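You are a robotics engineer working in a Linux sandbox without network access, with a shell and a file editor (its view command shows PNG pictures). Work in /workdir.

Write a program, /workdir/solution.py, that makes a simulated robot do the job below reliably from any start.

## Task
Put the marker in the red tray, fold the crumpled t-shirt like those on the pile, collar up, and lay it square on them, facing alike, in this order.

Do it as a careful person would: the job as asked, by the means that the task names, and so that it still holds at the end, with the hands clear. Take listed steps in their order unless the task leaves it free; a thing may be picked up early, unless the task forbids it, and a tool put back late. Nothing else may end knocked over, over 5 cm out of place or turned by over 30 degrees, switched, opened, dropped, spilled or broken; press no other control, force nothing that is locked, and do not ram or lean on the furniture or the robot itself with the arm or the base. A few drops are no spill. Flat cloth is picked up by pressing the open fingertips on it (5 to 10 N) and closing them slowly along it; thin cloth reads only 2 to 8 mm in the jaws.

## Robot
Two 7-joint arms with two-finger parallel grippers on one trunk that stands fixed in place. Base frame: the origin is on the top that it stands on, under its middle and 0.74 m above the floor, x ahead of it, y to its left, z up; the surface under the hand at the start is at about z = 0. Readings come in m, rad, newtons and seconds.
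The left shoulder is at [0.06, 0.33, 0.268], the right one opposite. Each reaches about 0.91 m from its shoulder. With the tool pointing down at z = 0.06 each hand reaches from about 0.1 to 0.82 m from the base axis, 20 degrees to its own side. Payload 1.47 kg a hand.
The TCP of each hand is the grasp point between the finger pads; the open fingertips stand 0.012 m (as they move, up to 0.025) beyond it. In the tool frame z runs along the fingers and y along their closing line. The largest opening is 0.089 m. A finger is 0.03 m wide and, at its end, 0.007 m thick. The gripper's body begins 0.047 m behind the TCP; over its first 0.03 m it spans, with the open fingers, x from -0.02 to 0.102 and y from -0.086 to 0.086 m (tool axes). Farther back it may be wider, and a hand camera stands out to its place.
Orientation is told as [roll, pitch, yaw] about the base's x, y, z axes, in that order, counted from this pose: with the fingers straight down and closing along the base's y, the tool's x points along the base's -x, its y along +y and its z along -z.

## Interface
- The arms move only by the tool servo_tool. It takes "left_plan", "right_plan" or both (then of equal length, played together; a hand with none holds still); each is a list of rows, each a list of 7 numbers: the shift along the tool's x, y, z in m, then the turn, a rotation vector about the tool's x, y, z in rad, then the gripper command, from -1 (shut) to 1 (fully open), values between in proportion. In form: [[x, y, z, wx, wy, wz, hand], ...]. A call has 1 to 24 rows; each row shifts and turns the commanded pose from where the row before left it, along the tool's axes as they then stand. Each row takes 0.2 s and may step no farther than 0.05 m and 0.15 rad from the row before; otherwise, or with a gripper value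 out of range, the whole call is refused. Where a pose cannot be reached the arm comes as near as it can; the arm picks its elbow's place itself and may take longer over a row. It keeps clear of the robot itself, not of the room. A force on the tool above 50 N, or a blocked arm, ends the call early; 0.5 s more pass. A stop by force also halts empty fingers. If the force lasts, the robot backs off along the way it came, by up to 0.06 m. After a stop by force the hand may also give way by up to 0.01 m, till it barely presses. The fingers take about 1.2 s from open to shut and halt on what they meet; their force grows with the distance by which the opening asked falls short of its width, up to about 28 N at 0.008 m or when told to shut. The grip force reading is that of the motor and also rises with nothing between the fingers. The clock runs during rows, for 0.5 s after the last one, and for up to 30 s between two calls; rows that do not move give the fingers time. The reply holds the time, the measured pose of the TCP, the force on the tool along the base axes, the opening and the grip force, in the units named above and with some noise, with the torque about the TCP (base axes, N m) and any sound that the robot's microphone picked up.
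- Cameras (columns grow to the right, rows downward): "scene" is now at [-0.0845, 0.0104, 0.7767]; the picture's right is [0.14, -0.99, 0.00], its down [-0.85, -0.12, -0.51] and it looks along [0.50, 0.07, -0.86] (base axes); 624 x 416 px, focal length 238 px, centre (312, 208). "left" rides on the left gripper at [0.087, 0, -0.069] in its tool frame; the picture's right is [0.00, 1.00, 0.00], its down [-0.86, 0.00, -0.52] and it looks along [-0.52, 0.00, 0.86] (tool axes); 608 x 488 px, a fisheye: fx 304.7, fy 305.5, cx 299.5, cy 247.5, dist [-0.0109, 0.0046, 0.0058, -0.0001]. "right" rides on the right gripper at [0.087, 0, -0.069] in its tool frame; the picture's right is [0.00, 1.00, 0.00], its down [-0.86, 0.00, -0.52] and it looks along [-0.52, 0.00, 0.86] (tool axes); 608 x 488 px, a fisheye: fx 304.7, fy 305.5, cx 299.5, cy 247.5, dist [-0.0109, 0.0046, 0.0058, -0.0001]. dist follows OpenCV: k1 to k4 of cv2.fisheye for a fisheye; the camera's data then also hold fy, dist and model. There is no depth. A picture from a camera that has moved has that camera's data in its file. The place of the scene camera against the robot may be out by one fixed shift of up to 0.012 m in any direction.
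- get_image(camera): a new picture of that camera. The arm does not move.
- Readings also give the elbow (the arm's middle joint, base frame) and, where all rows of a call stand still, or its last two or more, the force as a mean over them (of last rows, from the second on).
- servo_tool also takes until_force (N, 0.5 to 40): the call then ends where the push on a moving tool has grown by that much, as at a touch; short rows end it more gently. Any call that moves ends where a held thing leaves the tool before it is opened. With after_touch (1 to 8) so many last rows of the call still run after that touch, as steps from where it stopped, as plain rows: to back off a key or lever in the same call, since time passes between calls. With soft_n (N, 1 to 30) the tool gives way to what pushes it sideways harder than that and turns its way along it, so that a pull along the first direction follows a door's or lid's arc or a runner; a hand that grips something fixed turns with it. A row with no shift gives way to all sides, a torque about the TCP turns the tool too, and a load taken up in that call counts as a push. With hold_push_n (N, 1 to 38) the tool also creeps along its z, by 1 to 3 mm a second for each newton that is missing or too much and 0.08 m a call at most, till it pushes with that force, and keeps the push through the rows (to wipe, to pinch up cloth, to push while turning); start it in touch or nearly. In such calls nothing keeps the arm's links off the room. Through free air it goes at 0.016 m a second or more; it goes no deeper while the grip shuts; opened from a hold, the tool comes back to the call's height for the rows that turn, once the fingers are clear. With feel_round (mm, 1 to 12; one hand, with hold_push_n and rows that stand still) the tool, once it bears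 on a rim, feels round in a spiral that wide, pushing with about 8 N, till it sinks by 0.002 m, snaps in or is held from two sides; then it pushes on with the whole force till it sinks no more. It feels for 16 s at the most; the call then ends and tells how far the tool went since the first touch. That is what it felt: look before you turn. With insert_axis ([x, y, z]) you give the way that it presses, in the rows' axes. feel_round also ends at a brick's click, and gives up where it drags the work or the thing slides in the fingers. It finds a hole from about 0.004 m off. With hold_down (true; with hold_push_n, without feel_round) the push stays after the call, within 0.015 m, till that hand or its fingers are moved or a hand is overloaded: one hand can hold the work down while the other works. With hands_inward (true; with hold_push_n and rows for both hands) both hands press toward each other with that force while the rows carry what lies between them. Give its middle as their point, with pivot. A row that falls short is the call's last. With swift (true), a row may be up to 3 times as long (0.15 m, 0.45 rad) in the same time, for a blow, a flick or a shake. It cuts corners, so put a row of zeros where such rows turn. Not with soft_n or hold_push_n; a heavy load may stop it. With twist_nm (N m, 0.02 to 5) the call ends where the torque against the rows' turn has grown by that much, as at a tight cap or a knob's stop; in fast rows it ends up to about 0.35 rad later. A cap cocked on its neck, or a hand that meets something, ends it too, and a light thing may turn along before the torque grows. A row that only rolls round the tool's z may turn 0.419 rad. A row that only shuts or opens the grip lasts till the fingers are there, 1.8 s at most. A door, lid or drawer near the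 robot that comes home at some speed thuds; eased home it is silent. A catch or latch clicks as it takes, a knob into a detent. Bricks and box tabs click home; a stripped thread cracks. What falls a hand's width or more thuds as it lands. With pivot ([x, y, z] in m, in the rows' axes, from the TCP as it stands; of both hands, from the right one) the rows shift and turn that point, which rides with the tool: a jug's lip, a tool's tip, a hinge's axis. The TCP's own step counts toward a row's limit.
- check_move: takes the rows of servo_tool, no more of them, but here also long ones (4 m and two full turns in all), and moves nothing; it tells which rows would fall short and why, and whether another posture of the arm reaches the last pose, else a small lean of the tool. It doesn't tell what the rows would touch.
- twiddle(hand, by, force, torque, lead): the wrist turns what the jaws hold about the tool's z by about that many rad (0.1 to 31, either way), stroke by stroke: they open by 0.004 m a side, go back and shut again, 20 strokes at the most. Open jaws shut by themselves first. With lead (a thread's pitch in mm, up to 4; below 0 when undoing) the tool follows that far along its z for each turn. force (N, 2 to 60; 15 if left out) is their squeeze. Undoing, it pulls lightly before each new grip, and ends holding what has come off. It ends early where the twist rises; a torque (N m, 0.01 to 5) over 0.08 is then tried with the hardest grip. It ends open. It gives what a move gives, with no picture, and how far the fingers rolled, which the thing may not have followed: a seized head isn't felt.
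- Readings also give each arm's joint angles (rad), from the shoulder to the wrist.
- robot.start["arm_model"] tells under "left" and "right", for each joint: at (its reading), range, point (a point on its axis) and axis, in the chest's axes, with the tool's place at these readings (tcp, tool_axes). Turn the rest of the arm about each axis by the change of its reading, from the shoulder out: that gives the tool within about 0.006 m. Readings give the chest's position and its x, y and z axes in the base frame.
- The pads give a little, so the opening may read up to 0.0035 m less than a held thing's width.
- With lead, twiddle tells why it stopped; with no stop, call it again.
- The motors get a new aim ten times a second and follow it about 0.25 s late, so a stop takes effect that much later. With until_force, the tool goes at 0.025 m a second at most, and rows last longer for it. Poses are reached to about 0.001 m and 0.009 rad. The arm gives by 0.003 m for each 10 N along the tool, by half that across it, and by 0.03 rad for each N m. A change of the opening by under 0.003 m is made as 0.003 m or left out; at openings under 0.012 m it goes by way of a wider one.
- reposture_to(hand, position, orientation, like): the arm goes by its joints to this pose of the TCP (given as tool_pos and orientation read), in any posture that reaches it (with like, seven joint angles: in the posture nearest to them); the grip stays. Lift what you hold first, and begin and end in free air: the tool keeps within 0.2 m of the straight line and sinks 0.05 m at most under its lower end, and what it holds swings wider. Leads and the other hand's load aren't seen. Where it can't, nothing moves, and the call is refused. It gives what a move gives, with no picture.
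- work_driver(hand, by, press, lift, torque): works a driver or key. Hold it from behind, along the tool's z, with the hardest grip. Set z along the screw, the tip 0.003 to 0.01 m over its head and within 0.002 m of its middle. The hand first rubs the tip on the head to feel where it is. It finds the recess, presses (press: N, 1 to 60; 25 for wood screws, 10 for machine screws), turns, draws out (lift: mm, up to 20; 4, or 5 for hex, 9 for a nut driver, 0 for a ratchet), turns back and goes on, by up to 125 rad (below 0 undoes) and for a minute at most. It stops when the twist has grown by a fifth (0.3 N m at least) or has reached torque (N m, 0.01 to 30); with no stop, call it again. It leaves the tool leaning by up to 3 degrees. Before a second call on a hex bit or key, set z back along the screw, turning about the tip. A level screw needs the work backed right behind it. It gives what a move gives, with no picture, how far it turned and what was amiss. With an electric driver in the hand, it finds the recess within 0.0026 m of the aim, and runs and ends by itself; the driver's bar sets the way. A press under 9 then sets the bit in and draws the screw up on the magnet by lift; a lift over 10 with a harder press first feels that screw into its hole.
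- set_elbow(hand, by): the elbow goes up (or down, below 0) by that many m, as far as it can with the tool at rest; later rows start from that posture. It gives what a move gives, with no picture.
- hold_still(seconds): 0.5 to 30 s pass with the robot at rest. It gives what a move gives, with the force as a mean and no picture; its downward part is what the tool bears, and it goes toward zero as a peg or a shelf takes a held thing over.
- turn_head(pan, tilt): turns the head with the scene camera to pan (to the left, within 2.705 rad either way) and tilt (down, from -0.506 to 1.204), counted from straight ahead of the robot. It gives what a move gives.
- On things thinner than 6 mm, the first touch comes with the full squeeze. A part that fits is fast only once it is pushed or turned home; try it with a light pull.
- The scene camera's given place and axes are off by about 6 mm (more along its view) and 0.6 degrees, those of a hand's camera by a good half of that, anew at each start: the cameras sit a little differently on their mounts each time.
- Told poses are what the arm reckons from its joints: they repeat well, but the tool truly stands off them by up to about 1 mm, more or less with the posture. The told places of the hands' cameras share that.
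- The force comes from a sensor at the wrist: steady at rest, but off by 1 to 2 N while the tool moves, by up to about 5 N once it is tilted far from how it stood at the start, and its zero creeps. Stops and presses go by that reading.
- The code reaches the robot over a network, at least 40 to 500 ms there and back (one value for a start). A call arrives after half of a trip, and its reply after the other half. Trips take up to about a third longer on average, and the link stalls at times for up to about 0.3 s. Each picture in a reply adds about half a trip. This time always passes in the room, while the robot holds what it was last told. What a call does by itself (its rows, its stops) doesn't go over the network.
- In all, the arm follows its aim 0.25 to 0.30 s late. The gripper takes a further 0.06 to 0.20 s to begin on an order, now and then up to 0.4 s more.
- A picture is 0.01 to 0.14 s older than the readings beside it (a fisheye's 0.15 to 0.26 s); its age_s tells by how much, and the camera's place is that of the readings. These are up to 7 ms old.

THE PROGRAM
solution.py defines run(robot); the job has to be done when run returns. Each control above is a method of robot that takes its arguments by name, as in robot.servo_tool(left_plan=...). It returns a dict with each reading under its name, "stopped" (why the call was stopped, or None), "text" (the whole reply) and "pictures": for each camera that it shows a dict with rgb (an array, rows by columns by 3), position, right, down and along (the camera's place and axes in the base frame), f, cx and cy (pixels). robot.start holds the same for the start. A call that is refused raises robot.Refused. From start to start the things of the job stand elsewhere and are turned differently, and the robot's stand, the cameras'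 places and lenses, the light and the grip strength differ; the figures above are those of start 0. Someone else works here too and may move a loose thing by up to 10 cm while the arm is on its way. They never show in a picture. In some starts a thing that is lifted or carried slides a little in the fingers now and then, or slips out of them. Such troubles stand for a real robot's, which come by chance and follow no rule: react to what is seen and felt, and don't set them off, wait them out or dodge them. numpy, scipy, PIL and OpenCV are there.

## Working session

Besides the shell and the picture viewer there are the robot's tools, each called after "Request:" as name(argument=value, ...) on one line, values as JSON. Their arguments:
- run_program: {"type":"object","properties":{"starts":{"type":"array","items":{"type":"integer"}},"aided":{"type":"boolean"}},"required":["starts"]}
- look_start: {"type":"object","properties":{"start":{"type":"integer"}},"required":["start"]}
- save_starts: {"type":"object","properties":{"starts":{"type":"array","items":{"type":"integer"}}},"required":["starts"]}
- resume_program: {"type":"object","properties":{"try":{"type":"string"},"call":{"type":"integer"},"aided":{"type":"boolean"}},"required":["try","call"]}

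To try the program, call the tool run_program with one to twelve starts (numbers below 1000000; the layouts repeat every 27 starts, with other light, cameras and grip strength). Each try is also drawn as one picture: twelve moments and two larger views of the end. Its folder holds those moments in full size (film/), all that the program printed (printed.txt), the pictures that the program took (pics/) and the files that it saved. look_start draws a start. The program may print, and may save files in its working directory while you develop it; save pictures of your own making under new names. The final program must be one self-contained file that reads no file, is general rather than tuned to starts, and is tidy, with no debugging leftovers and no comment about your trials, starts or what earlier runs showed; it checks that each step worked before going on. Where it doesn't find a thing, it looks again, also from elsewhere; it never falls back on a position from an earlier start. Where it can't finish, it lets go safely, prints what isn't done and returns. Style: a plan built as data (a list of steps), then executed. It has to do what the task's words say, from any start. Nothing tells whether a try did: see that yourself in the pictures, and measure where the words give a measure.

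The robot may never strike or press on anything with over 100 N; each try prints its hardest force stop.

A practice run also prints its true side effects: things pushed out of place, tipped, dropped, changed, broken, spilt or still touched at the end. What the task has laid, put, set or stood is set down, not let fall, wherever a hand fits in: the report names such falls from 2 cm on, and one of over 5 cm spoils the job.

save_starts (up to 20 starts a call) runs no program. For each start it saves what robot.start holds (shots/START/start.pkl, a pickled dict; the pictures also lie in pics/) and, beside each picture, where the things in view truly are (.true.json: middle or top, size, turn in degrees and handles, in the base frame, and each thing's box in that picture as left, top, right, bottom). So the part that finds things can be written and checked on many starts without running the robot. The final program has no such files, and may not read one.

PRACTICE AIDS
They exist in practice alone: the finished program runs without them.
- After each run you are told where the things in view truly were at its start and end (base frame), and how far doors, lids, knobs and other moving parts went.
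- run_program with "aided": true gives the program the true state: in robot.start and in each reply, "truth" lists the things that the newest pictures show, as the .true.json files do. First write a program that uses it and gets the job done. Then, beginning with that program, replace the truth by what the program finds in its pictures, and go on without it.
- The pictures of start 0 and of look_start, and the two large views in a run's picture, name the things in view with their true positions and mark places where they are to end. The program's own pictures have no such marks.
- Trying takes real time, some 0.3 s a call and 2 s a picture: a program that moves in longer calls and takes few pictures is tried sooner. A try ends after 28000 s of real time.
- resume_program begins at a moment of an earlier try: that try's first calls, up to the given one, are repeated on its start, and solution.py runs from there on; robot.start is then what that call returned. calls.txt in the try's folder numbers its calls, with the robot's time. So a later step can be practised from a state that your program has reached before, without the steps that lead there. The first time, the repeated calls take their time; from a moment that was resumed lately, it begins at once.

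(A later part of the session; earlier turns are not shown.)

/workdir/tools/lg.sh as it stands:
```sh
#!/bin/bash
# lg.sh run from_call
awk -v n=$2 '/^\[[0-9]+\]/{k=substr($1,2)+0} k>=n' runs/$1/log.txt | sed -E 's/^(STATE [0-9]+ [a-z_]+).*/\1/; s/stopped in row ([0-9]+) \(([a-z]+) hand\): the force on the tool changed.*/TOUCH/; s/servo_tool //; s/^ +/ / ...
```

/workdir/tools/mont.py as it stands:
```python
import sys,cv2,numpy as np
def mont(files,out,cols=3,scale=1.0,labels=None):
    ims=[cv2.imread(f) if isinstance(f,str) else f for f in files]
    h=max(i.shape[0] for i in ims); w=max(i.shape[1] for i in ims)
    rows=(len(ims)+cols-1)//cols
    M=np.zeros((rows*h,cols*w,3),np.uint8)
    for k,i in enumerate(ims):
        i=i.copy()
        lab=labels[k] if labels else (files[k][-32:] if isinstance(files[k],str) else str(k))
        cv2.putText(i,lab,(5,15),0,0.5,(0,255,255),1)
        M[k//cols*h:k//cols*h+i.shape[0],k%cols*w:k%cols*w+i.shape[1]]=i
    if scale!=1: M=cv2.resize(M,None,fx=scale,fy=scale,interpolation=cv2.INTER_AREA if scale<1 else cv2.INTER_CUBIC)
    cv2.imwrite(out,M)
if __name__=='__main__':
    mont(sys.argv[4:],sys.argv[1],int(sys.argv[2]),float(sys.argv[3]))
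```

View /workdir/v/m2.png

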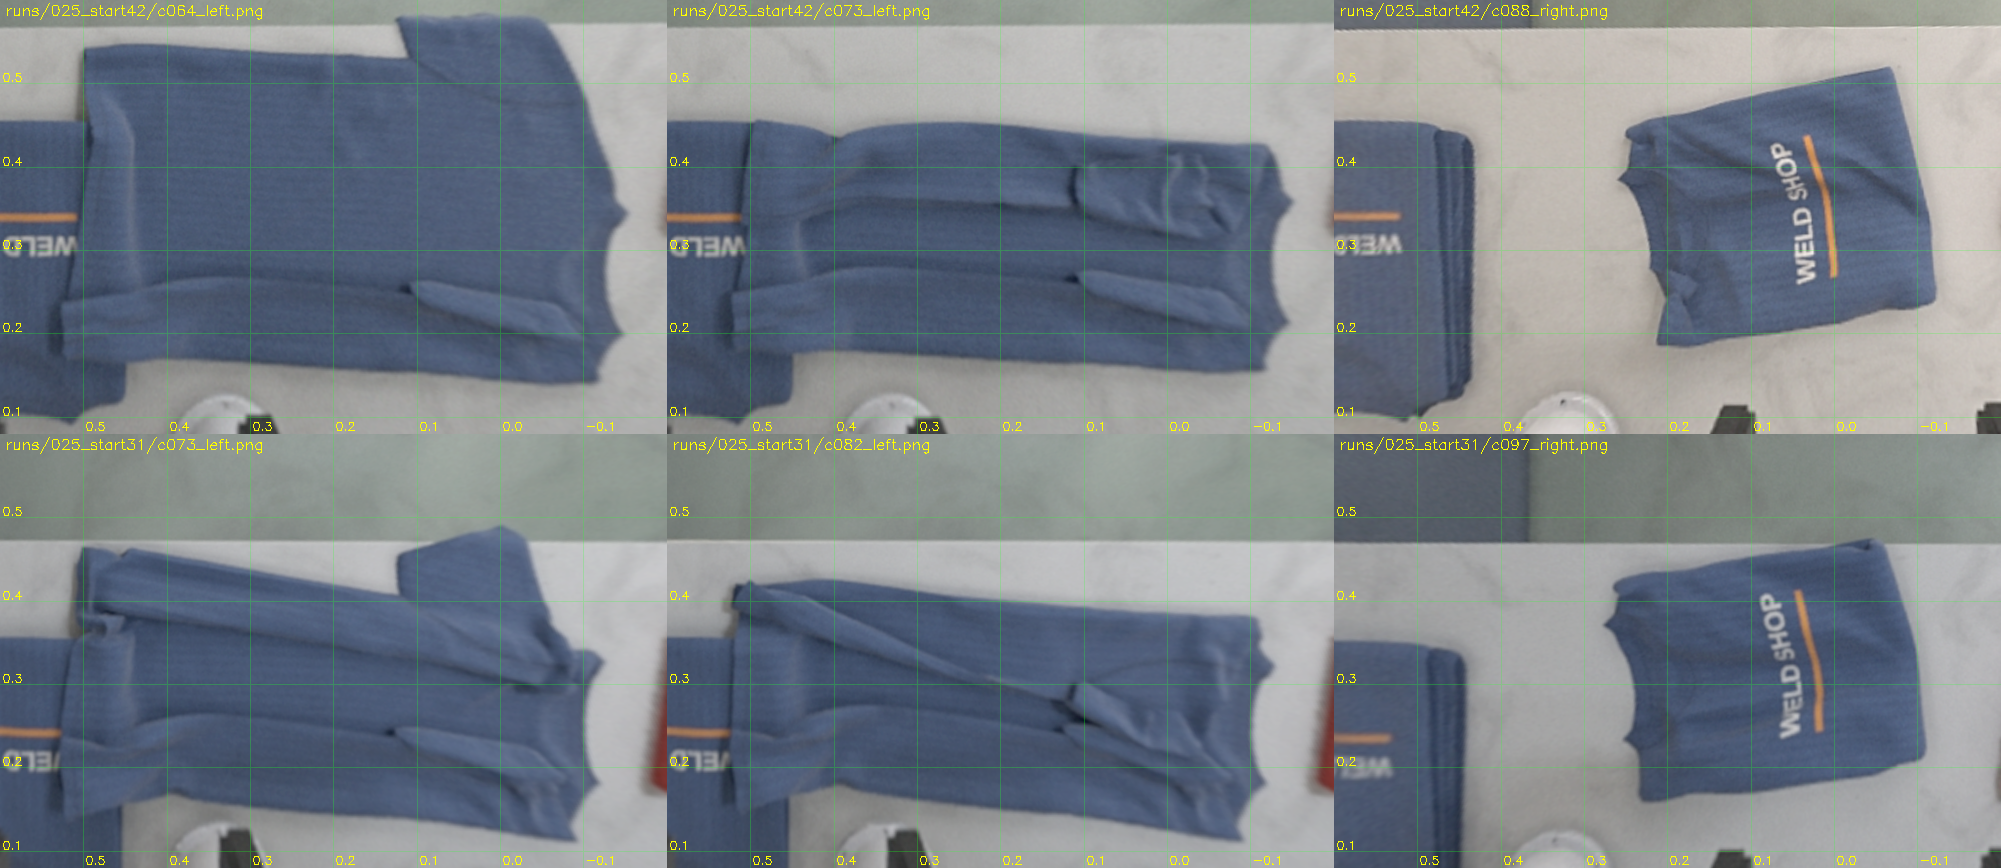

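View /workdir/v/m1.png

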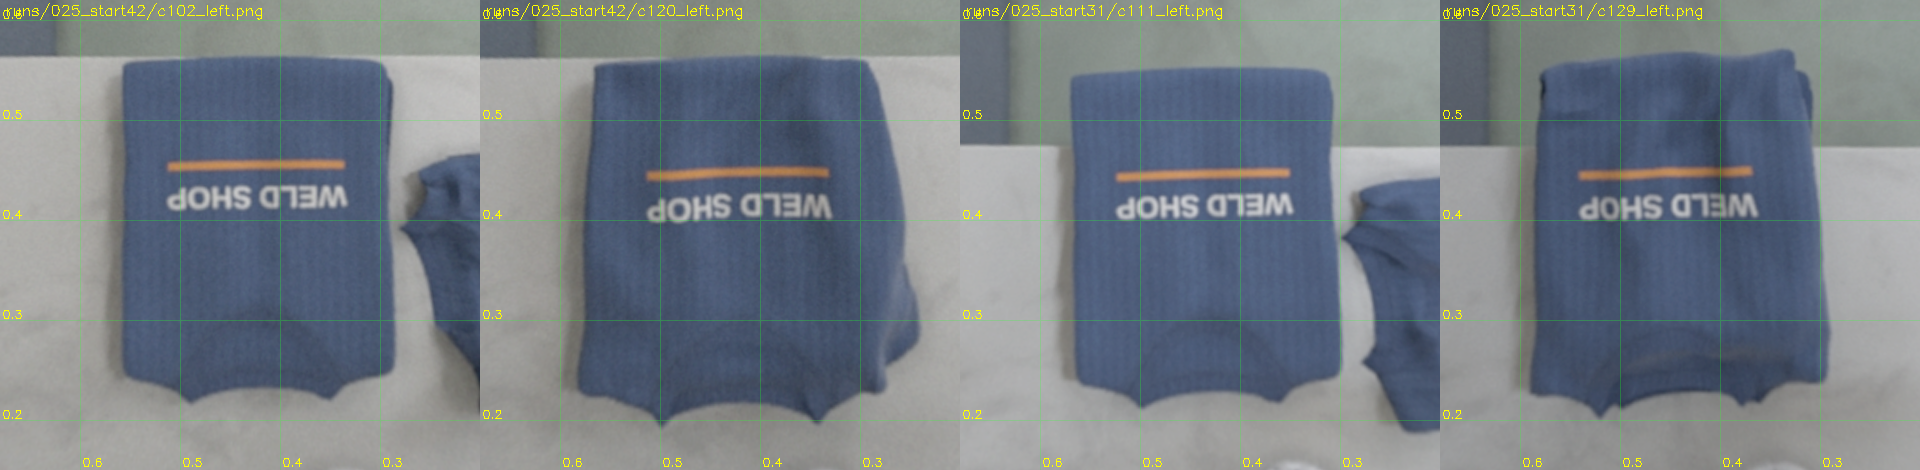

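```bash
cd /workdir && cat tools/m.py; A=runs/025_start42; python3 - <<'EOF'
import cv2,numpy as np
A='runs/025_start42/';B='runs/025_start31/'
fs=[A+'c080_scene',A+'c084_scene',A+'c107_scene',A+'c109_scene',A+'c111_scene',A+'c113_scene',A+'c115_scene',B+'c120_scene',B+'c122_scene']
out=[]
for f in fs:
    i=cv2.imread(f+'.png')[20:290,130:480]
    i=np.clip(255*(i/255.)**0.6,0,255).astype(np.uint8)
    i=cv2.resize(i,None,fx=1.85,fy=1.85,interpolation=cv2.INTER_CUBIC); cv2.putText(i,f[-22:],(5,15),0,0.5,(0,255,255),1); out.append(i)
cv2.imwrite('v/a.png',np.vstack([np.hstack(out[k:k+3]) for k in (0,3,6)]))
EOF
bash tools/lg.sh 025_start42 72 | grep -v "pic " | head -130
```

```text
import sys,cv2; sys.path.insert(0,'/workdir/tools')
from mont import mont
mont([(255*(cv2.imread(f)[:430]/255.)**0.7).astype('uint8') for f in sys.argv[3:]],'/workdir/v/a.png',int(sys.argv[1]),float(sys.argv[2]),[f[-30:] for f in sys.argv[3:]])
[72] rows=20 t=140.1 real=825 
 l [0.3991,0.44,0.4449] [0.0,2.0,-180.0] F [0.1,0.3,-0.7] w 0.0499 E -0.0062
 r [0.3795,-0.0305,0.4442] [0.0,3.0,180.0] F [-0.1,-0.1,-0.1] w 0.0504 E 0.0739
STATE 72 lift_shoulders
 TRUTH {'corners': [[0.46,0.486,0.044],[0.208,0.509,0.051],[0.148,-0.122,0.003],[0.423,-0.128,0.005]],'top_z': 0.066,'own_corners': [[0.264,0.511,0.045],[0.356,0.503,0.047],[0.39,-0.048,0.01
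PRINT strip [ 0.2862 -0.1608] 86.76303362733503 [0.2743 0.2793] {'left': array([ 0.3983,-0.113 ]),'right': array([ 0.18  ,-0.1067])}
[75] rows=17 t=145.0 real=834 
 l [0.3982,-0.1126,0.0592] [-0.0,0.0,177.0] F [0.2,0.0,-0.3] w 0.0408 E 0.168
 r [0.1802,-0.1071,0.0593] [0.0,0.0,177.0] F [-0.2,0.1,-0.1] w 0.0411 E -0.012
[76] rows=3 t=147.3 real=848 TOUCH
 l [0.398,-0.1134,0.0283] [-0.0,0.0,177.0] F [0.6,-0.2,1.2] w 0.038 E 0.1759
[77] rows=3 t=149.7 real=868 TOUCH
 r [0.1809,-0.1067,0.0286] [0.0,0.0,177.0] F [-0.3,0.3,2.8] w 0.0385 E 0.0209
[78] rows=2 t=155.9 real=932 
 l [0.3982,-0.1138,0.029] [-0.0,0.0,177.0] F [0.1,0.1,3.3] w 0.0065 E 0.1759
 r [0.1813,-0.1054,0.029] [-0.0,0.0,177.0] F [-0.2,0.7,5.3] w 0.0029 E 0.022
[79] rows=13 t=159.8 real=970 
 l [0.4848,-0.1273,0.4139] [12.0,8.0,-171.0] F [-0.9,0.7,0.0] w 0.0047 E 0.185
 r [0.2759,-0.1634,0.4137] [8.0,-13.0,-173.0] F [0.1,0.0,-0.8] w 0.0029 E -0.002
STATE 79 fold_in_half
 TRUTH {'corners': [[0.51,-0.135,0.39],[0.461,0.214,0.004],[0.203,0.178,0.002],[0.24,-0.17,0.411]],'top_z': 0.432,'own_corners': [[0.273,0.186,0.008],[0.361,0.195,0.011],[0.501,-0.063,0.233]
 TRUTH {'corners': [[0.51,-0.135,0.39],[0.461,0.214,0.004],[0.203,0.178,0.002],[0.24,-0.17,0.411]],'top_z': 0.431,'own_corners': [[0.273,0.186,0.008],[0.361,0.195,0.011],[0.503,-0.068,0.231]
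 TRUTH {'corners': [[0.51,-0.135,0.39],[0.461,0.214,0.004],[0.203,0.178,0.002],[0.24,-0.17,0.411]],'top_z': 0.431,'own_corners': [[0.273,0.186,0.008],[0.361,0.195,0.011],[0.502,-0.066,0.231]
PRINT hem [0.3283 0.1966] 98.8653555117862 1.0
[83] rows=18 t=165.1 real=1022 
 l [0.4375,0.2083,0.0591] [0.0,0.0,-171.0] F [-0.1,-0.2,-0.3] w 0.0047 E 0.1312
 r [0.2206,0.1687,0.059] [0.0,-0.0,-171.0] F [0.3,0.0,0.3] w 0.0029 E 0.1561
 TRUTH {'corners': [[0.519,-0.064,0.019],[0.464,0.214,0.035],[0.187,0.162,0.048],[0.241,-0.113,0.03]],'top_z': 0.075,'own_corners': [[0.273,0.186,0.007],[0.361,0.195,0.01],[0.447,0.136,0.019
PRINT ease 0.21478152801861833
PRINT ease 0.21478152801861833
[85] rows=1 t=166.9 real=1040 
 l [0.4375,0.2083,0.0593] [0.0,0.0,-171.0] F [-0.1,0.1,-0.4] w 0.0499 E 0.1312
 r [0.2204,0.1683,0.0588] [0.0,-0.0,-171.0] F [0.0,0.1,0.0] w 0.0497 E 0.155
[86] rows=15 t=171.4 real=1061 
 l [0.3985,0.4394,0.444] [0.0,2.0,-180.0] F [0.3,0.1,-0.5] w 0.0499 E -0.0001
 r [0.3788,-0.029,0.4438] [0.0,3.0,-180.0] F [-0.2,0.0,0.0] w 0.0497 E 0.0729
STATE 86 measure_packet
 TRUTH {'corners': [[0.519,-0.064,0.018],[0.447,0.249,0.015],[0.207,0.197,0.053],[0.242,-0.113,0.029]],'top_z': 0.058,'own_corners': [[0.273,0.186,0.007],[0.36,0.194,0.01],[0.447,0.135,0.021
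PRINT ends [0.157 0.161 0.171 0.187 0.185 0.181 0.177 0.175 0.173 0.173 0.173 0.173 0.173 0.175 0.174 0.168 0.16  0.152 0.15  0.152 0.158 0.162 0.166] [0.168 0.17  0.17  0.17  0.173 0.173 0.
PRINT packet [0.3463 0.0715] -78.68061281368671 0.3532 0.28190476190476194
PRINT print [0.355  0.0118] -78.6036653959622 0.16960082809165153 [-0.0602  0.0032]
STATE 88 fetch_pile
[89] rows=4 t=173.7 real=1066 
 l [0.3175,0.5896,0.4434] [0.0,4.0,-180.0] F [0.1,0.2,-0.5] w 0.0889 E -0.016
PRINT pile [0.2804 0.5931] 1.6365771293640137 0.3450338270599281 0.27760100259135856
[91] rows=13 t=178.1 real=1071 
 l [0.0528,0.589,0.0636] [0.0,0.0,-178.0] F [0.3,-0.1,-0.6] w 0.0889 E -0.122
[92] rows=3 t=180.6 real=1074 
 l [0.0518,0.5887,0.0187] [0.0,0.0,-178.0] F [0.2,0.0,-0.6] w 0.0889 E -0.097
[93] rows=6 t=182.7 real=1076 
 l [0.1023,0.5954,0.0186] [0.0,-0.0,180.0] F [-0.9,-0.3,-0.3] w 0.0889 E -0.082
[94] rows=6 t=184.6 real=1078 
 l [0.0828,0.6008,0.1583] [13.0,-1.0,180.0] F [0.4,0.1,0.0] w 0.0889 E -0.128
[95] rows=9 t=187.2 real=1080 
 l [0.3286,0.5935,0.4437] [0.0,4.0,180.0] F [-0.1,0.4,-0.7] w 0.0889 E -0.0091
PRINT pile [0.3123 0.599 ] 1.6683374643325806 0.34483644198948166 0.2774745621378564
[97] rows=16 t=191.5 real=1085 
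 l [0.2338,0.7701,0.0626] [-0.0,0.0,92.0] F [0.3,0.1,-0.5] w 0.0889 E -0.007
[98] rows=3 t=194.0 real=1088 
 l [0.2343,0.7702,0.0178] [-0.0,0.0,92.0] F [1.0,-0.1,-0.6] w 0.0889 E -0.0089
[99] rows=16 t=197.9 real=1093 
 l [0.322,0.5764,0.019] [-0.0,-0.0,90.0] F [-0.3,1.3,-0.2] w 0.0889 E 0.0461
[100] rows=6 t=199.8 real=1095 
 l [0.322,0.5962,0.1591] [-0.0,-0.0,90.0] F [0.0,0.2,-0.9] w 0.0889 E -0.039
[101] rows=12 t=202.8 real=1098 
 l [0.4123,0.4232,0.4436] [-0.0,4.0,-180.0] F [-0.5,0.0,-0.6] w 0.0889 E -0.003
PRINT pile [0.391 0.421] 0.0 0.3460000000000003 0.27800000000000025
STATE 102 lift_packet
[103] rows=16 t=207.2 real=1108 
 l [0.4772,-0.0707,0.0647] [0.0,0.0,-169.0] F [0.2,-0.3,-0.7] w 0.04 E 0.2229
 r [0.2723,-0.111,0.064] [0.0,-0.0,-169.0] F [-0.1,0.4,0.1] w 0.0408 E 0.0391
[104] rows=3 t=209.7 real=1128 TOUCH
 l [0.4782,-0.0709,0.0326] [-0.0,0.0,-169.0] F [0.1,0.5,2.4] w 0.04 E 0.2328
[105] rows=3 t=212.0 real=1149 TOUCH
 r [0.2729,-0.1107,0.0339] [0.0,0.0,-169.0] F [0.4,0.1,3.3] w 0.0408 E 0.07
[106] rows=2 t=213.7 real=1169 
 l [0.4784,-0.0713,0.033] [0.0,0.0,-169.0] F [0.1,-0.6,2.5] w 0.0052 E 0.2331
 r [0.2733,-0.1104,0.0338] [0.0,0.0,-169.0] F [0.4,0.2,5.1] w 0.0047 E 0.0709
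 TRUTH {'corners': [[0.513,-0.075,0.012],[0.454,0.236,0.016],[0.19,0.186,0.027],[0.242,-0.123,0.003]],'top_z': 0.046,'own_corners': [[0.275,0.176,0.007],[0.364,0.185,0.01],[0.451,0.124,0.02]
[108] rows=14 t=218.2 real=1218 
 l [0.4291,0.1504,0.4338] [0.0,-0.0,-149.0] F [-0.5,-0.5,-1.3] w 0.0047 E 0.061
 r [0.246,0.041,0.4332] [0.0,-0.0,-149.0] F [0.3,0.7,-0.7] w 0.0047 E 0.0469
 TRUTH {'corners': [[0.463,0.158,0.411],[0.42,0.232,0.106],[0.168,0.092,0.11],[0.227,0.017,0.348]],'top_z': 0.427,'own_corners': [[0.311,0.076,0.109],[0.374,0.118,0.104],[0.418,0.154,0.171],
STATE 109 lay_packet
[110] rows=16 t=223.1 real=1261 
 l [0.1825,0.5322,0.4222] [-12.0,-19.0,-88.0] F [0.4,-1.5,-0.9] w 0.0047 E -0.058
 r [0.1752,0.3036,0.4227] [3.0,19.0,-90.0] F [0.2,1.7,-0.4] w 0.0044 E 0.126
 TRUTH {'corners': [[0.227,0.311,0.109],[0.191,0.555,0.387],[0.108,0.549,0.113],[0.099,0.258,0.112]],'top_z': 0.425,'own_corners': [[0.202,0.378,0.096],[0.188,0.442,0.102],[0.172,0.498,0.163
[112] rows=17 t=228.2 real=1308 
 l [0.3734,0.5244,0.2195] [0.0,-0.0,-90.0] F [0.1,-0.2,-1.2] w 0.0047 E -0.0031
 r [0.3691,0.3082,0.218] [5.0,10.0,-89.0] F [-0.1,0.8,-0.3] w 0.0044 E 0.2021
 TRUTH {'corners': [[0.381,0.284,0.179],[0.386,0.558,0.194],[0.15,0.57,0.012],[0.169,0.224,0.003]],'top_z': 0.214,'own_corners': [[0.167,0.364,0.004],[0.172,0.447,0.013],[0.215,0.5,0.049],[0
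[114] rows=12 t=231.4 real=1345 
 l [0.5437,0.5245,0.0881] [0.0,-0.0,-90.0] F [-0.4,-0.3,-0.9] w 0.0047 E 0.2137
 r [0.5349,0.303,0.0853] [17.0,21.0,-87.0] F [-0.5,1.3,0.7] w 0.0044 E 0.2599
 TRUTH {'corners': [[0.551,0.288,0.043],[0.556,0.557,0.061],[0.236,0.578,0.044],[0.259,0.227,0.013]],'top_z': 0.088,'own_corners': [[0.24,0.364,0.041],[0.253,0.446,0.049],[0.307,0.502,0.049]
PRINT ease 0.7998149487267608
[116] rows=1 t=232.5 real=1361 
 l [0.5435,0.5199,0.0889] [0.0,-0.0,-90.0] F [-0.2,0.5,-0.5] w 0.0047 E 0.2121
 r [0.5349,0.3065,0.0854] [17.0,22.0,-87.0] F [-0.1,0.5,0.8] w 0.0044 E 0.2601
PRINT ease 0.00017987448370747206
[117] rows=1 t=234.0 real=1375 
 l [0.5435,0.5198,0.0888] [0.0,-0.0,-90.0] F [0.2,0.3,-0.8] w 0.0499 E 0.2121
 r [0.5351,0.307,0.0857] [18.0,22.0,-87.0] F [0.7,0.5,0.8] w 0.0499 E 0.2601
[118] rows=19 t=238.9 real=1392 
 l [0.398,0.4409,0.4432] [0.0,2.0,-180.0] F [0.3,0.5,-0.8] w 0.0499 E -0.0051
 r [0.3781,-0.0286,0.444] [0.0,3.0,-180.0] F [-0.5,0.4,-0.2] w 0.0499 E 0.072
STATE 118 check_stack
[119] rows=1 t=240.3 real=1393 
 l [0.4079,0.422,0.4438] [0.0,4.0,180.0] F [-0.2,0.0,-0.6] w 0.0889 E -0.0071
 TRUTH {'corners': [[0.556,0.289,0.051],[0.554,0.56,0.051],[0.237,0.579,0.042],[0.263,0.227,0.011]],'top_z': 0.071,'own_corners': [[0.24,0.364,0.041],[0.254,0.446,0.049],[0.307,0.502,0.049],
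PRINT pile [0.383 0.411] 0.0 0.3540000000000003 0.3260000000000003
PRINT laid [-0.0017  0.0033] 1.5690450788582098 stack [-0.008 -0.01 ] 0.008000000000000007 0.04800000000000004
STATE 120 return_tray
[121] rows=7 t=243.0 real=1398 
 r [0.4369,-0.2868,0.325] [0.0,0.0,-180.0] F [-0.2,0.5,0.2] w 0.0889 E 0.013
PRINT tray [ 0.407  -0.2878] 166.80938720703125 0.20065622258382698 0.11010991577925508
[123] rows=14 t=246.7 real=1402 
 r [0.4001,-0.373,0.0657] [-0.0,0.0,-103.0] F [-0.4,0.3,0.1] w 0.0889 E 0.0811
[124] rows=3 t=249.2 real=1405 
 r [0.4,-0.3728,0.02] [-0.0,0.0,-103.0] F [-0.4,0.5,0.1] w 0.0889 E 0.13
[125] rows=8 t=251.5 real=1407 
 r [0.4043,-0.2781,0.0198] [-0.0,-0.0,-104.0] F [-0.4,0.1,0.1] w 0.0889 E 0.132
[126] rows=6 t=253.4 real=1409 
 r [0.4002,-0.293,0.1602] [0.0,0.0,-103.0] F [-0.4,0.3,0.0] w 0.0889 E 0.0152
[127] rows=10 t=256.1 real=1411 
 r [0.4385,-0.2065,0.3251] [0.0,0.0,-180.0] F [-0.3,0.1,-0.2] w 0.0889 E 0.032
PRINT tray [ 0.408  -0.2091] 167.00537872314453 0.20072461375716533 0.11018115685320211
STATE 128 return_pile
[129] rows=16 t=261.0 real=1425 
```

View /workdir/v/a.png

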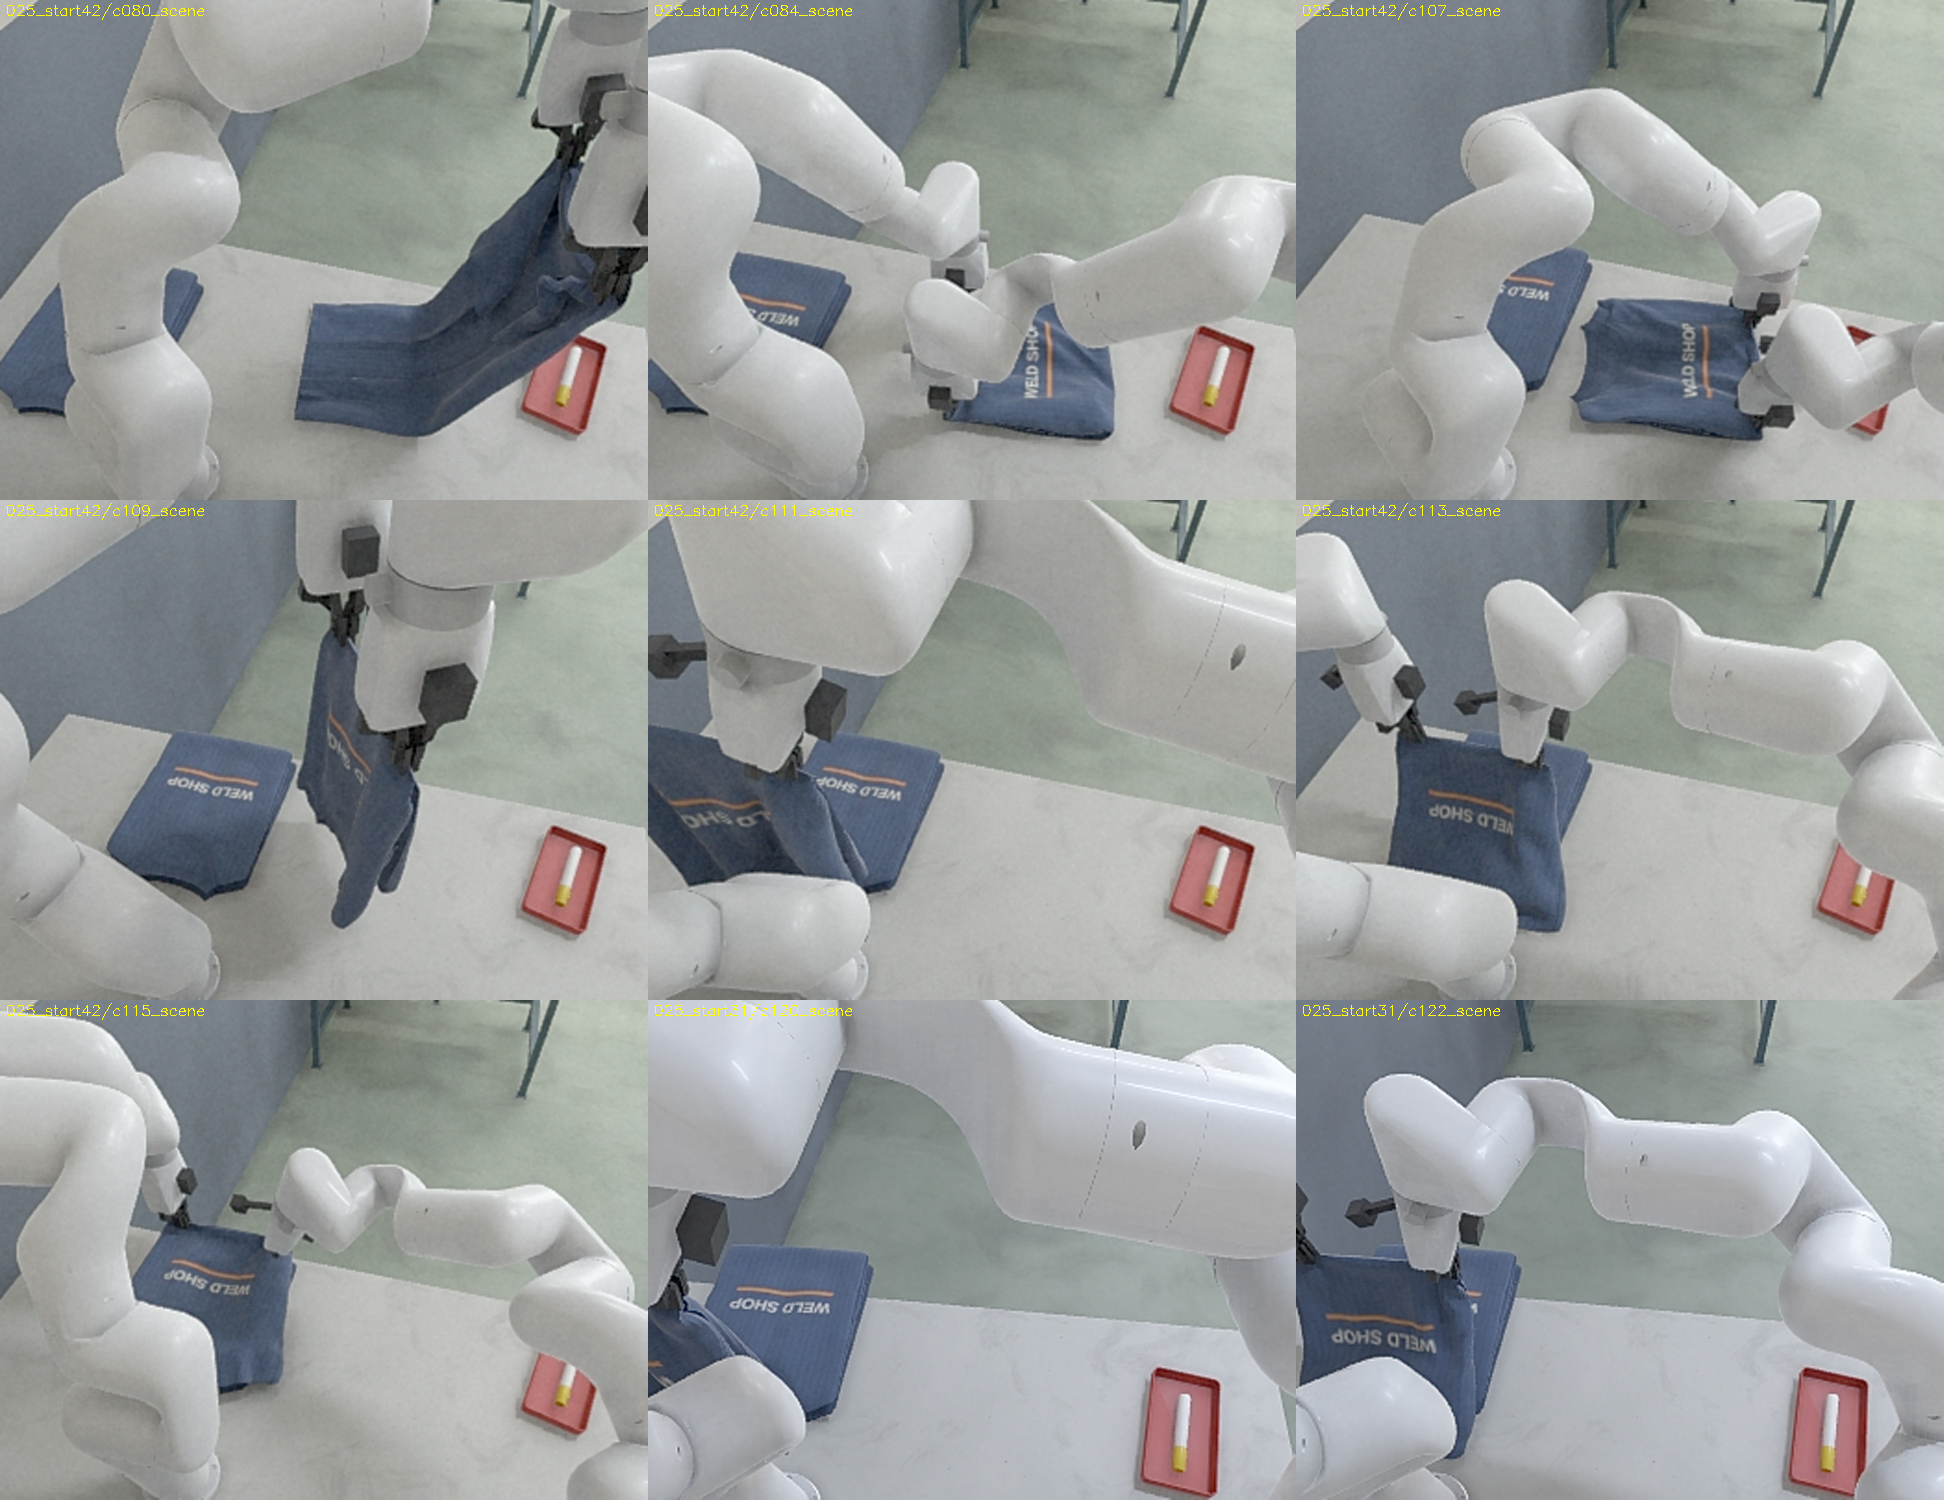

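```bash
cd /workdir && for r in 025_start42 025_start31; do echo == $r; awk '/pic /{c=$3} /TRUTH/{ if ($0!=p) print c, $0; p=$0}' runs/$r/log.txt | sed -E "s/ +TRUTH//; s/'//g; s/, /,/g" | awk '$1>"c056"' | awk '!s[substr($0,11,60)]++' | cut -c1-260; done
```

```text
== 025_start42
c058_right {corners: [[0.544,0.495,0.009],[0.183,0.518,0.111],[0.159,-0.127,0.031],[0.58,-0.059,-0.005]],top_z: 0.181,own_corners: [[0.204,0.525,0.124],[0.544,0.495,0.009],[0.592,-0.032,-0.046],[0.163,-0.053,0.094]],neck: [0.268,-0.139,0.002]}
c060_right {corners: [[0.544,0.496,0.009],[0.197,0.52,0.044],[0.133,-0.123,0.003],[0.58,-0.059,-0.005]],top_z: 0.065,own_corners: [[0.228,0.525,0.046],[0.544,0.496,0.009],[0.592,-0.032,-0.046],[0.189,-0.044,0.005]],neck: [0.268,-0.139,0.002]}
c064_left {corners: [[0.544,0.496,0.009],[0.198,0.513,0.05],[0.133,-0.122,0.004],[0.58,-0.059,-0.005]],top_z: 0.066,own_corners: [[0.254,0.515,0.045],[0.544,0.496,0.009],[0.592,-0.032,-0.046],[0.191,-0.042,0.005]],neck: [0.268,-0.139,0.002]}
c073_left {corners: [[0.46,0.486,0.044],[0.208,0.509,0.051],[0.148,-0.122,0.003],[0.423,-0.128,0.005]],top_z: 0.066,own_corners: [[0.264,0.511,0.045],[0.356,0.503,0.047],[0.39,-0.048,0.013],[0.205,-0.042,0.005]],neck: [0.282,-0.139,0.002]}
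c080_scene {corners: [[0.51,-0.135,0.39],[0.461,0.214,0.004],[0.203,0.178,0.002],[0.24,-0.17,0.411]],top_z: 0.432,own_corners: [[0.273,0.186,0.008],[0.361,0.195,0.011],[0.501,-0.063,0.233],[0.297,-0.172,0.32]],neck: [0.377,-0.168,0.404]}
c081_left {corners: [[0.51,-0.135,0.39],[0.461,0.214,0.004],[0.203,0.178,0.002],[0.24,-0.17,0.411]],top_z: 0.431,own_corners: [[0.273,0.186,0.008],[0.361,0.195,0.011],[0.503,-0.068,0.231],[0.298,-0.173,0.32]],neck: [0.377,-0.168,0.404]}
c084_scene {corners: [[0.519,-0.064,0.019],[0.464,0.214,0.035],[0.187,0.162,0.048],[0.241,-0.113,0.03]],top_z: 0.075,own_corners: [[0.273,0.186,0.007],[0.361,0.195,0.01],[0.447,0.136,0.019],[0.278,0.039,0.009]],neck: [0.326,0.169,0.052]}
c087_left {corners: [[0.519,-0.064,0.018],[0.447,0.249,0.015],[0.207,0.197,0.053],[0.242,-0.113,0.029]],top_z: 0.058,own_corners: [[0.273,0.186,0.007],[0.36,0.194,0.01],[0.447,0.135,0.021],[0.278,0.038,0.009]],neck: [0.313,0.233,0.002]}
c107_scene {corners: [[0.513,-0.075,0.012],[0.454,0.236,0.016],[0.19,0.186,0.027],[0.242,-0.123,0.003]],top_z: 0.046,own_corners: [[0.275,0.176,0.007],[0.364,0.185,0.01],[0.451,0.124,0.02],[0.281,0.027,0.01]],neck: [0.315,0.221,0.002]}
c109_scene {corners: [[0.463,0.158,0.411],[0.42,0.232,0.106],[0.168,0.092,0.11],[0.227,0.017,0.348]],top_z: 0.427,own_corners: [[0.311,0.076,0.109],[0.374,0.118,0.104],[0.418,0.154,0.171],[0.284,0.063,0.224]],neck: [0.322,0.123,0.082]}
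c111_scene {corners: [[0.227,0.311,0.109],[0.191,0.555,0.387],[0.108,0.549,0.113],[0.099,0.258,0.112]],top_z: 0.425,own_corners: [[0.202,0.378,0.096],[0.188,0.442,0.102],[0.172,0.498,0.163],[0.188,0.352,0.163]],neck: [0.169,0.421,0.078]}
c113_scene {corners: [[0.381,0.284,0.179],[0.386,0.558,0.194],[0.15,0.57,0.012],[0.169,0.224,0.003]],top_z: 0.214,own_corners: [[0.167,0.364,0.004],[0.172,0.447,0.013],[0.215,0.5,0.049],[0.194,0.33,0.052]],neck: [0.136,0.424,0.002]}
c115_scene {corners: [[0.551,0.288,0.043],[0.556,0.557,0.061],[0.236,0.578,0.044],[0.259,0.227,0.013]],top_z: 0.088,own_corners: [[0.24,0.364,0.041],[0.253,0.446,0.049],[0.307,0.502,0.049],[0.296,0.324,0.056]],neck: [0.216,0.418,0.041]}
c120_left {corners: [[0.556,0.289,0.051],[0.554,0.56,0.051],[0.237,0.579,0.042],[0.263,0.227,0.011]],top_z: 0.071,own_corners: [[0.24,0.364,0.041],[0.254,0.446,0.049],[0.307,0.502,0.049],[0.297,0.322,0.056]],neck: [0.217,0.418,0.041]}
c134_left {corners: [[0.472,0.47,0.049],[0.476,0.746,0.056],[0.161,0.764,0.053],[0.19,0.408,0.011]],top_z: 0.073,own_corners: [[0.161,0.554,0.041],[0.175,0.637,0.049],[0.229,0.692,0.048],[0.219,0.508,0.057]],neck: [0.142,0.601,0.041]}
c140_left {corners: [[0.439,0.472,0.049],[0.433,0.748,0.056],[0.118,0.755,0.054],[0.16,0.399,0.011]],top_z: 0.072,own_corners: [[0.126,0.545,0.041],[0.137,0.628,0.049],[0.189,0.686,0.048],[0.185,0.501,0.057]],neck: [0.105,0.592,0.041]}
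== 025_start31
c058_right {corners: [[0.494,0.494,-0.03],[0.185,0.522,0.116],[0.13,-0.103,0.025],[0.477,-0.086,-0.002]],top_z: 0.179,own_corners: [[0.207,0.532,0.124],[0.488,0.495,-0.04],[0.487,-0.016,-0.128],[0.163,-0.042,0.093]],neck: [0.245,-0.124,0.002]}
c060_right {corners: [[0.493,0.496,-0.031],[0.166,0.52,0.052],[0.104,-0.103,0.011],[0.477,-0.086,-0.002]],top_z: 0.069,own_corners: [[0.215,0.534,0.044],[0.487,0.498,-0.042],[0.487,-0.017,-0.128],[0.167,-0.033,0.005]],neck: [0.247,-0.127,0.002]}
c063_left {corners: [[0.493,0.497,-0.031],[0.166,0.503,0.067],[0.105,-0.103,0.012],[0.477,-0.086,-0.002]],top_z: 0.078,own_corners: [[0.238,0.518,0.047],[0.487,0.498,-0.042],[0.487,-0.017,-0.128],[0.168,-0.032,0.005]],neck: [0.247,-0.127,0.002]}
c073_left {corners: [[0.464,0.498,0.004],[0.167,0.503,0.068],[0.106,-0.103,0.013],[0.484,-0.045,-0.006]],top_z: 0.078,own_corners: [[0.238,0.518,0.047],[0.451,0.496,0.002],[0.475,-0.052,0.0],[0.169,-0.032,0.005]],neck: [0.249,-0.127,0.002]}
c082_left {corners: [[0.42,0.514,0.014],[0.175,0.497,0.068],[0.107,-0.102,0.013],[0.378,-0.127,0.007]],top_z: 0.077,own_corners: [[0.245,0.514,0.048],[0.408,0.49,0.018],[0.239,-0.036,0.017],[0.17,-0.031,0.005]],neck: [0.248,-0.128,0.002]}
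c089_scene {corners: [[0.469,-0.155,0.399],[0.425,0.22,0.009],[0.2,0.183,0.004],[0.207,-0.169,0.399]],top_z: 0.423,own_corners: [[0.255,0.184,0.007],[0.407,0.19,0.01],[0.431,-0.077,0.229],[0.272,-0.165,0.311]],neck: [0.361,-0.18,0.395]}
c090_left {corners: [[0.469,-0.155,0.399],[0.425,0.22,0.009],[0.2,0.183,0.004],[0.207,-0.168,0.399]],top_z: 0.423,own_corners: [[0.255,0.184,0.007],[0.407,0.19,0.01],[0.431,-0.077,0.229],[0.272,-0.165,0.311]],neck: [0.361,-0.18,0.395]}
c093_scene {corners: [[0.47,-0.059,0.013],[0.439,0.22,0.022],[0.179,0.167,0.039],[0.221,-0.098,0.026]],top_z: 0.062,own_corners: [[0.255,0.184,0.006],[0.406,0.193,0.006],[0.424,0.115,0.015],[0.239,0.117,0.016]],neck: [0.334,0.168,0.045]}
c096_left {corners: [[0.47,-0.06,0.013],[0.423,0.263,0.011],[0.172,0.22,0.029],[0.219,-0.107,0.014]],top_z: 0.048,own_corners: [[0.255,0.185,0.007],[0.406,0.191,0.009],[0.424,0.113,0.018],[0.236,0.118,0.017]],neck: [0.304,0.245,0.002]}
c116_scene {corners: [[0.468,-0.074,0.001],[0.431,0.252,0.011],[0.171,0.207,0.027],[0.217,-0.102,0.004]],top_z: 0.045,own_corners: [[0.257,0.177,0.007],[0.41,0.184,0.01],[0.428,0.105,0.017],[0.238,0.11,0.017]],neck: [0.307,0.235,0.002]}
c118_scene {corners: [[0.431,0.126,0.196],[0.412,0.211,0.106],[0.167,0.113,0.103],[0.23,0.013,0.117]],top_z: 0.428,own_corners: [[0.288,0.091,0.114],[0.384,0.129,0.118],[0.382,0.14,0.182],[0.245,0.062,0.179]],neck: [0.316,0.132,0.082]}
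c120_scene {corners: [[0.226,0.338,0.121],[0.182,0.56,0.374],[0.101,0.552,0.117],[0.12,0.297,0.112]],top_z: 0.439,own_corners: [[0.165,0.413,0.125],[0.18,0.461,0.121],[0.173,0.472,0.175],[0.182,0.37,0.187]],neck: [0.142,0.442,0.092]}
c122_scene {corners: [[0.369,0.311,0.188],[0.378,0.572,0.179],[0.141,0.579,0.007],[0.151,0.304,0.007]],top_z: 0.222,own_corners: [[0.194,0.408,0.045],[0.197,0.47,0.043],[0.215,0.479,0.066],[0.236,0.358,0.064]],neck: [0.172,0.458,0.002]}
c124_scene {corners: [[0.547,0.317,0.049],[0.545,0.569,0.062],[0.222,0.584,0.051],[0.241,0.288,0.057]],top_z: 0.09,own_corners: [[0.268,0.416,0.045],[0.27,0.463,0.055],[0.306,0.475,0.065],[0.324,0.351,0.063]],neck: [0.223,0.443,0.041]}
c129_left {corners: [[0.563,0.321,0.05],[0.548,0.565,0.062],[0.223,0.585,0.049],[0.242,0.288,0.056]],top_z: 0.079,own_corners: [[0.27,0.417,0.045],[0.271,0.464,0.055],[0.306,0.475,0.065],[0.325,0.352,0.063]],neck: [0.224,0.444,0.041]}
c143_left {corners: [[0.486,0.492,0.05],[0.472,0.737,0.062],[0.148,0.758,0.049],[0.164,0.462,0.056]],top_z: 0.079,own_corners: [[0.193,0.59,0.045],[0.194,0.637,0.055],[0.23,0.648,0.065],[0.248,0.525,0.063]],neck: [0.148,0.618,0.041]}
c149_left {corners: [[0.358,0.461,0.05],[0.356,0.706,0.062],[0.034,0.744,0.048],[0.035,0.447,0.056]],top_z: 0.079,own_corners: [[0.07,0.574,0.045],[0.074,0.621,0.055],[0.11,0.63,0.065],[0.122,0.505,0.063]],neck: [0.028,0.604,0.041]}
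```

```bash
cd /workdir && python3 - <<'EOF'
import cv2,numpy as np
A='runs/025_start42/'
fs=[A+'c060_right',A+'c074_right',A+'c081_left',A+'c082_right',A+'c120_left',A+'c134_left']
out=[]
for f in fs:
    i=cv2.imread(f+'.png')[:430]
    i=np.clip(255*(i/255.)**0.65,0,255).astype(np.uint8)
    i=cv2.resize(i,None,fx=1.08,fy=1.08,interpolation=cv2.INTER_CUBIC); cv2.putText(i,f[-22:],(5,15),0,0.5,(0,255,255),1); out.append(i)
cv2.imwrite('v/a.png',np.vstack([np.hstack(out[k:k+3]) for k in (0,3)]))
EOF
```

```text
(no output)
```

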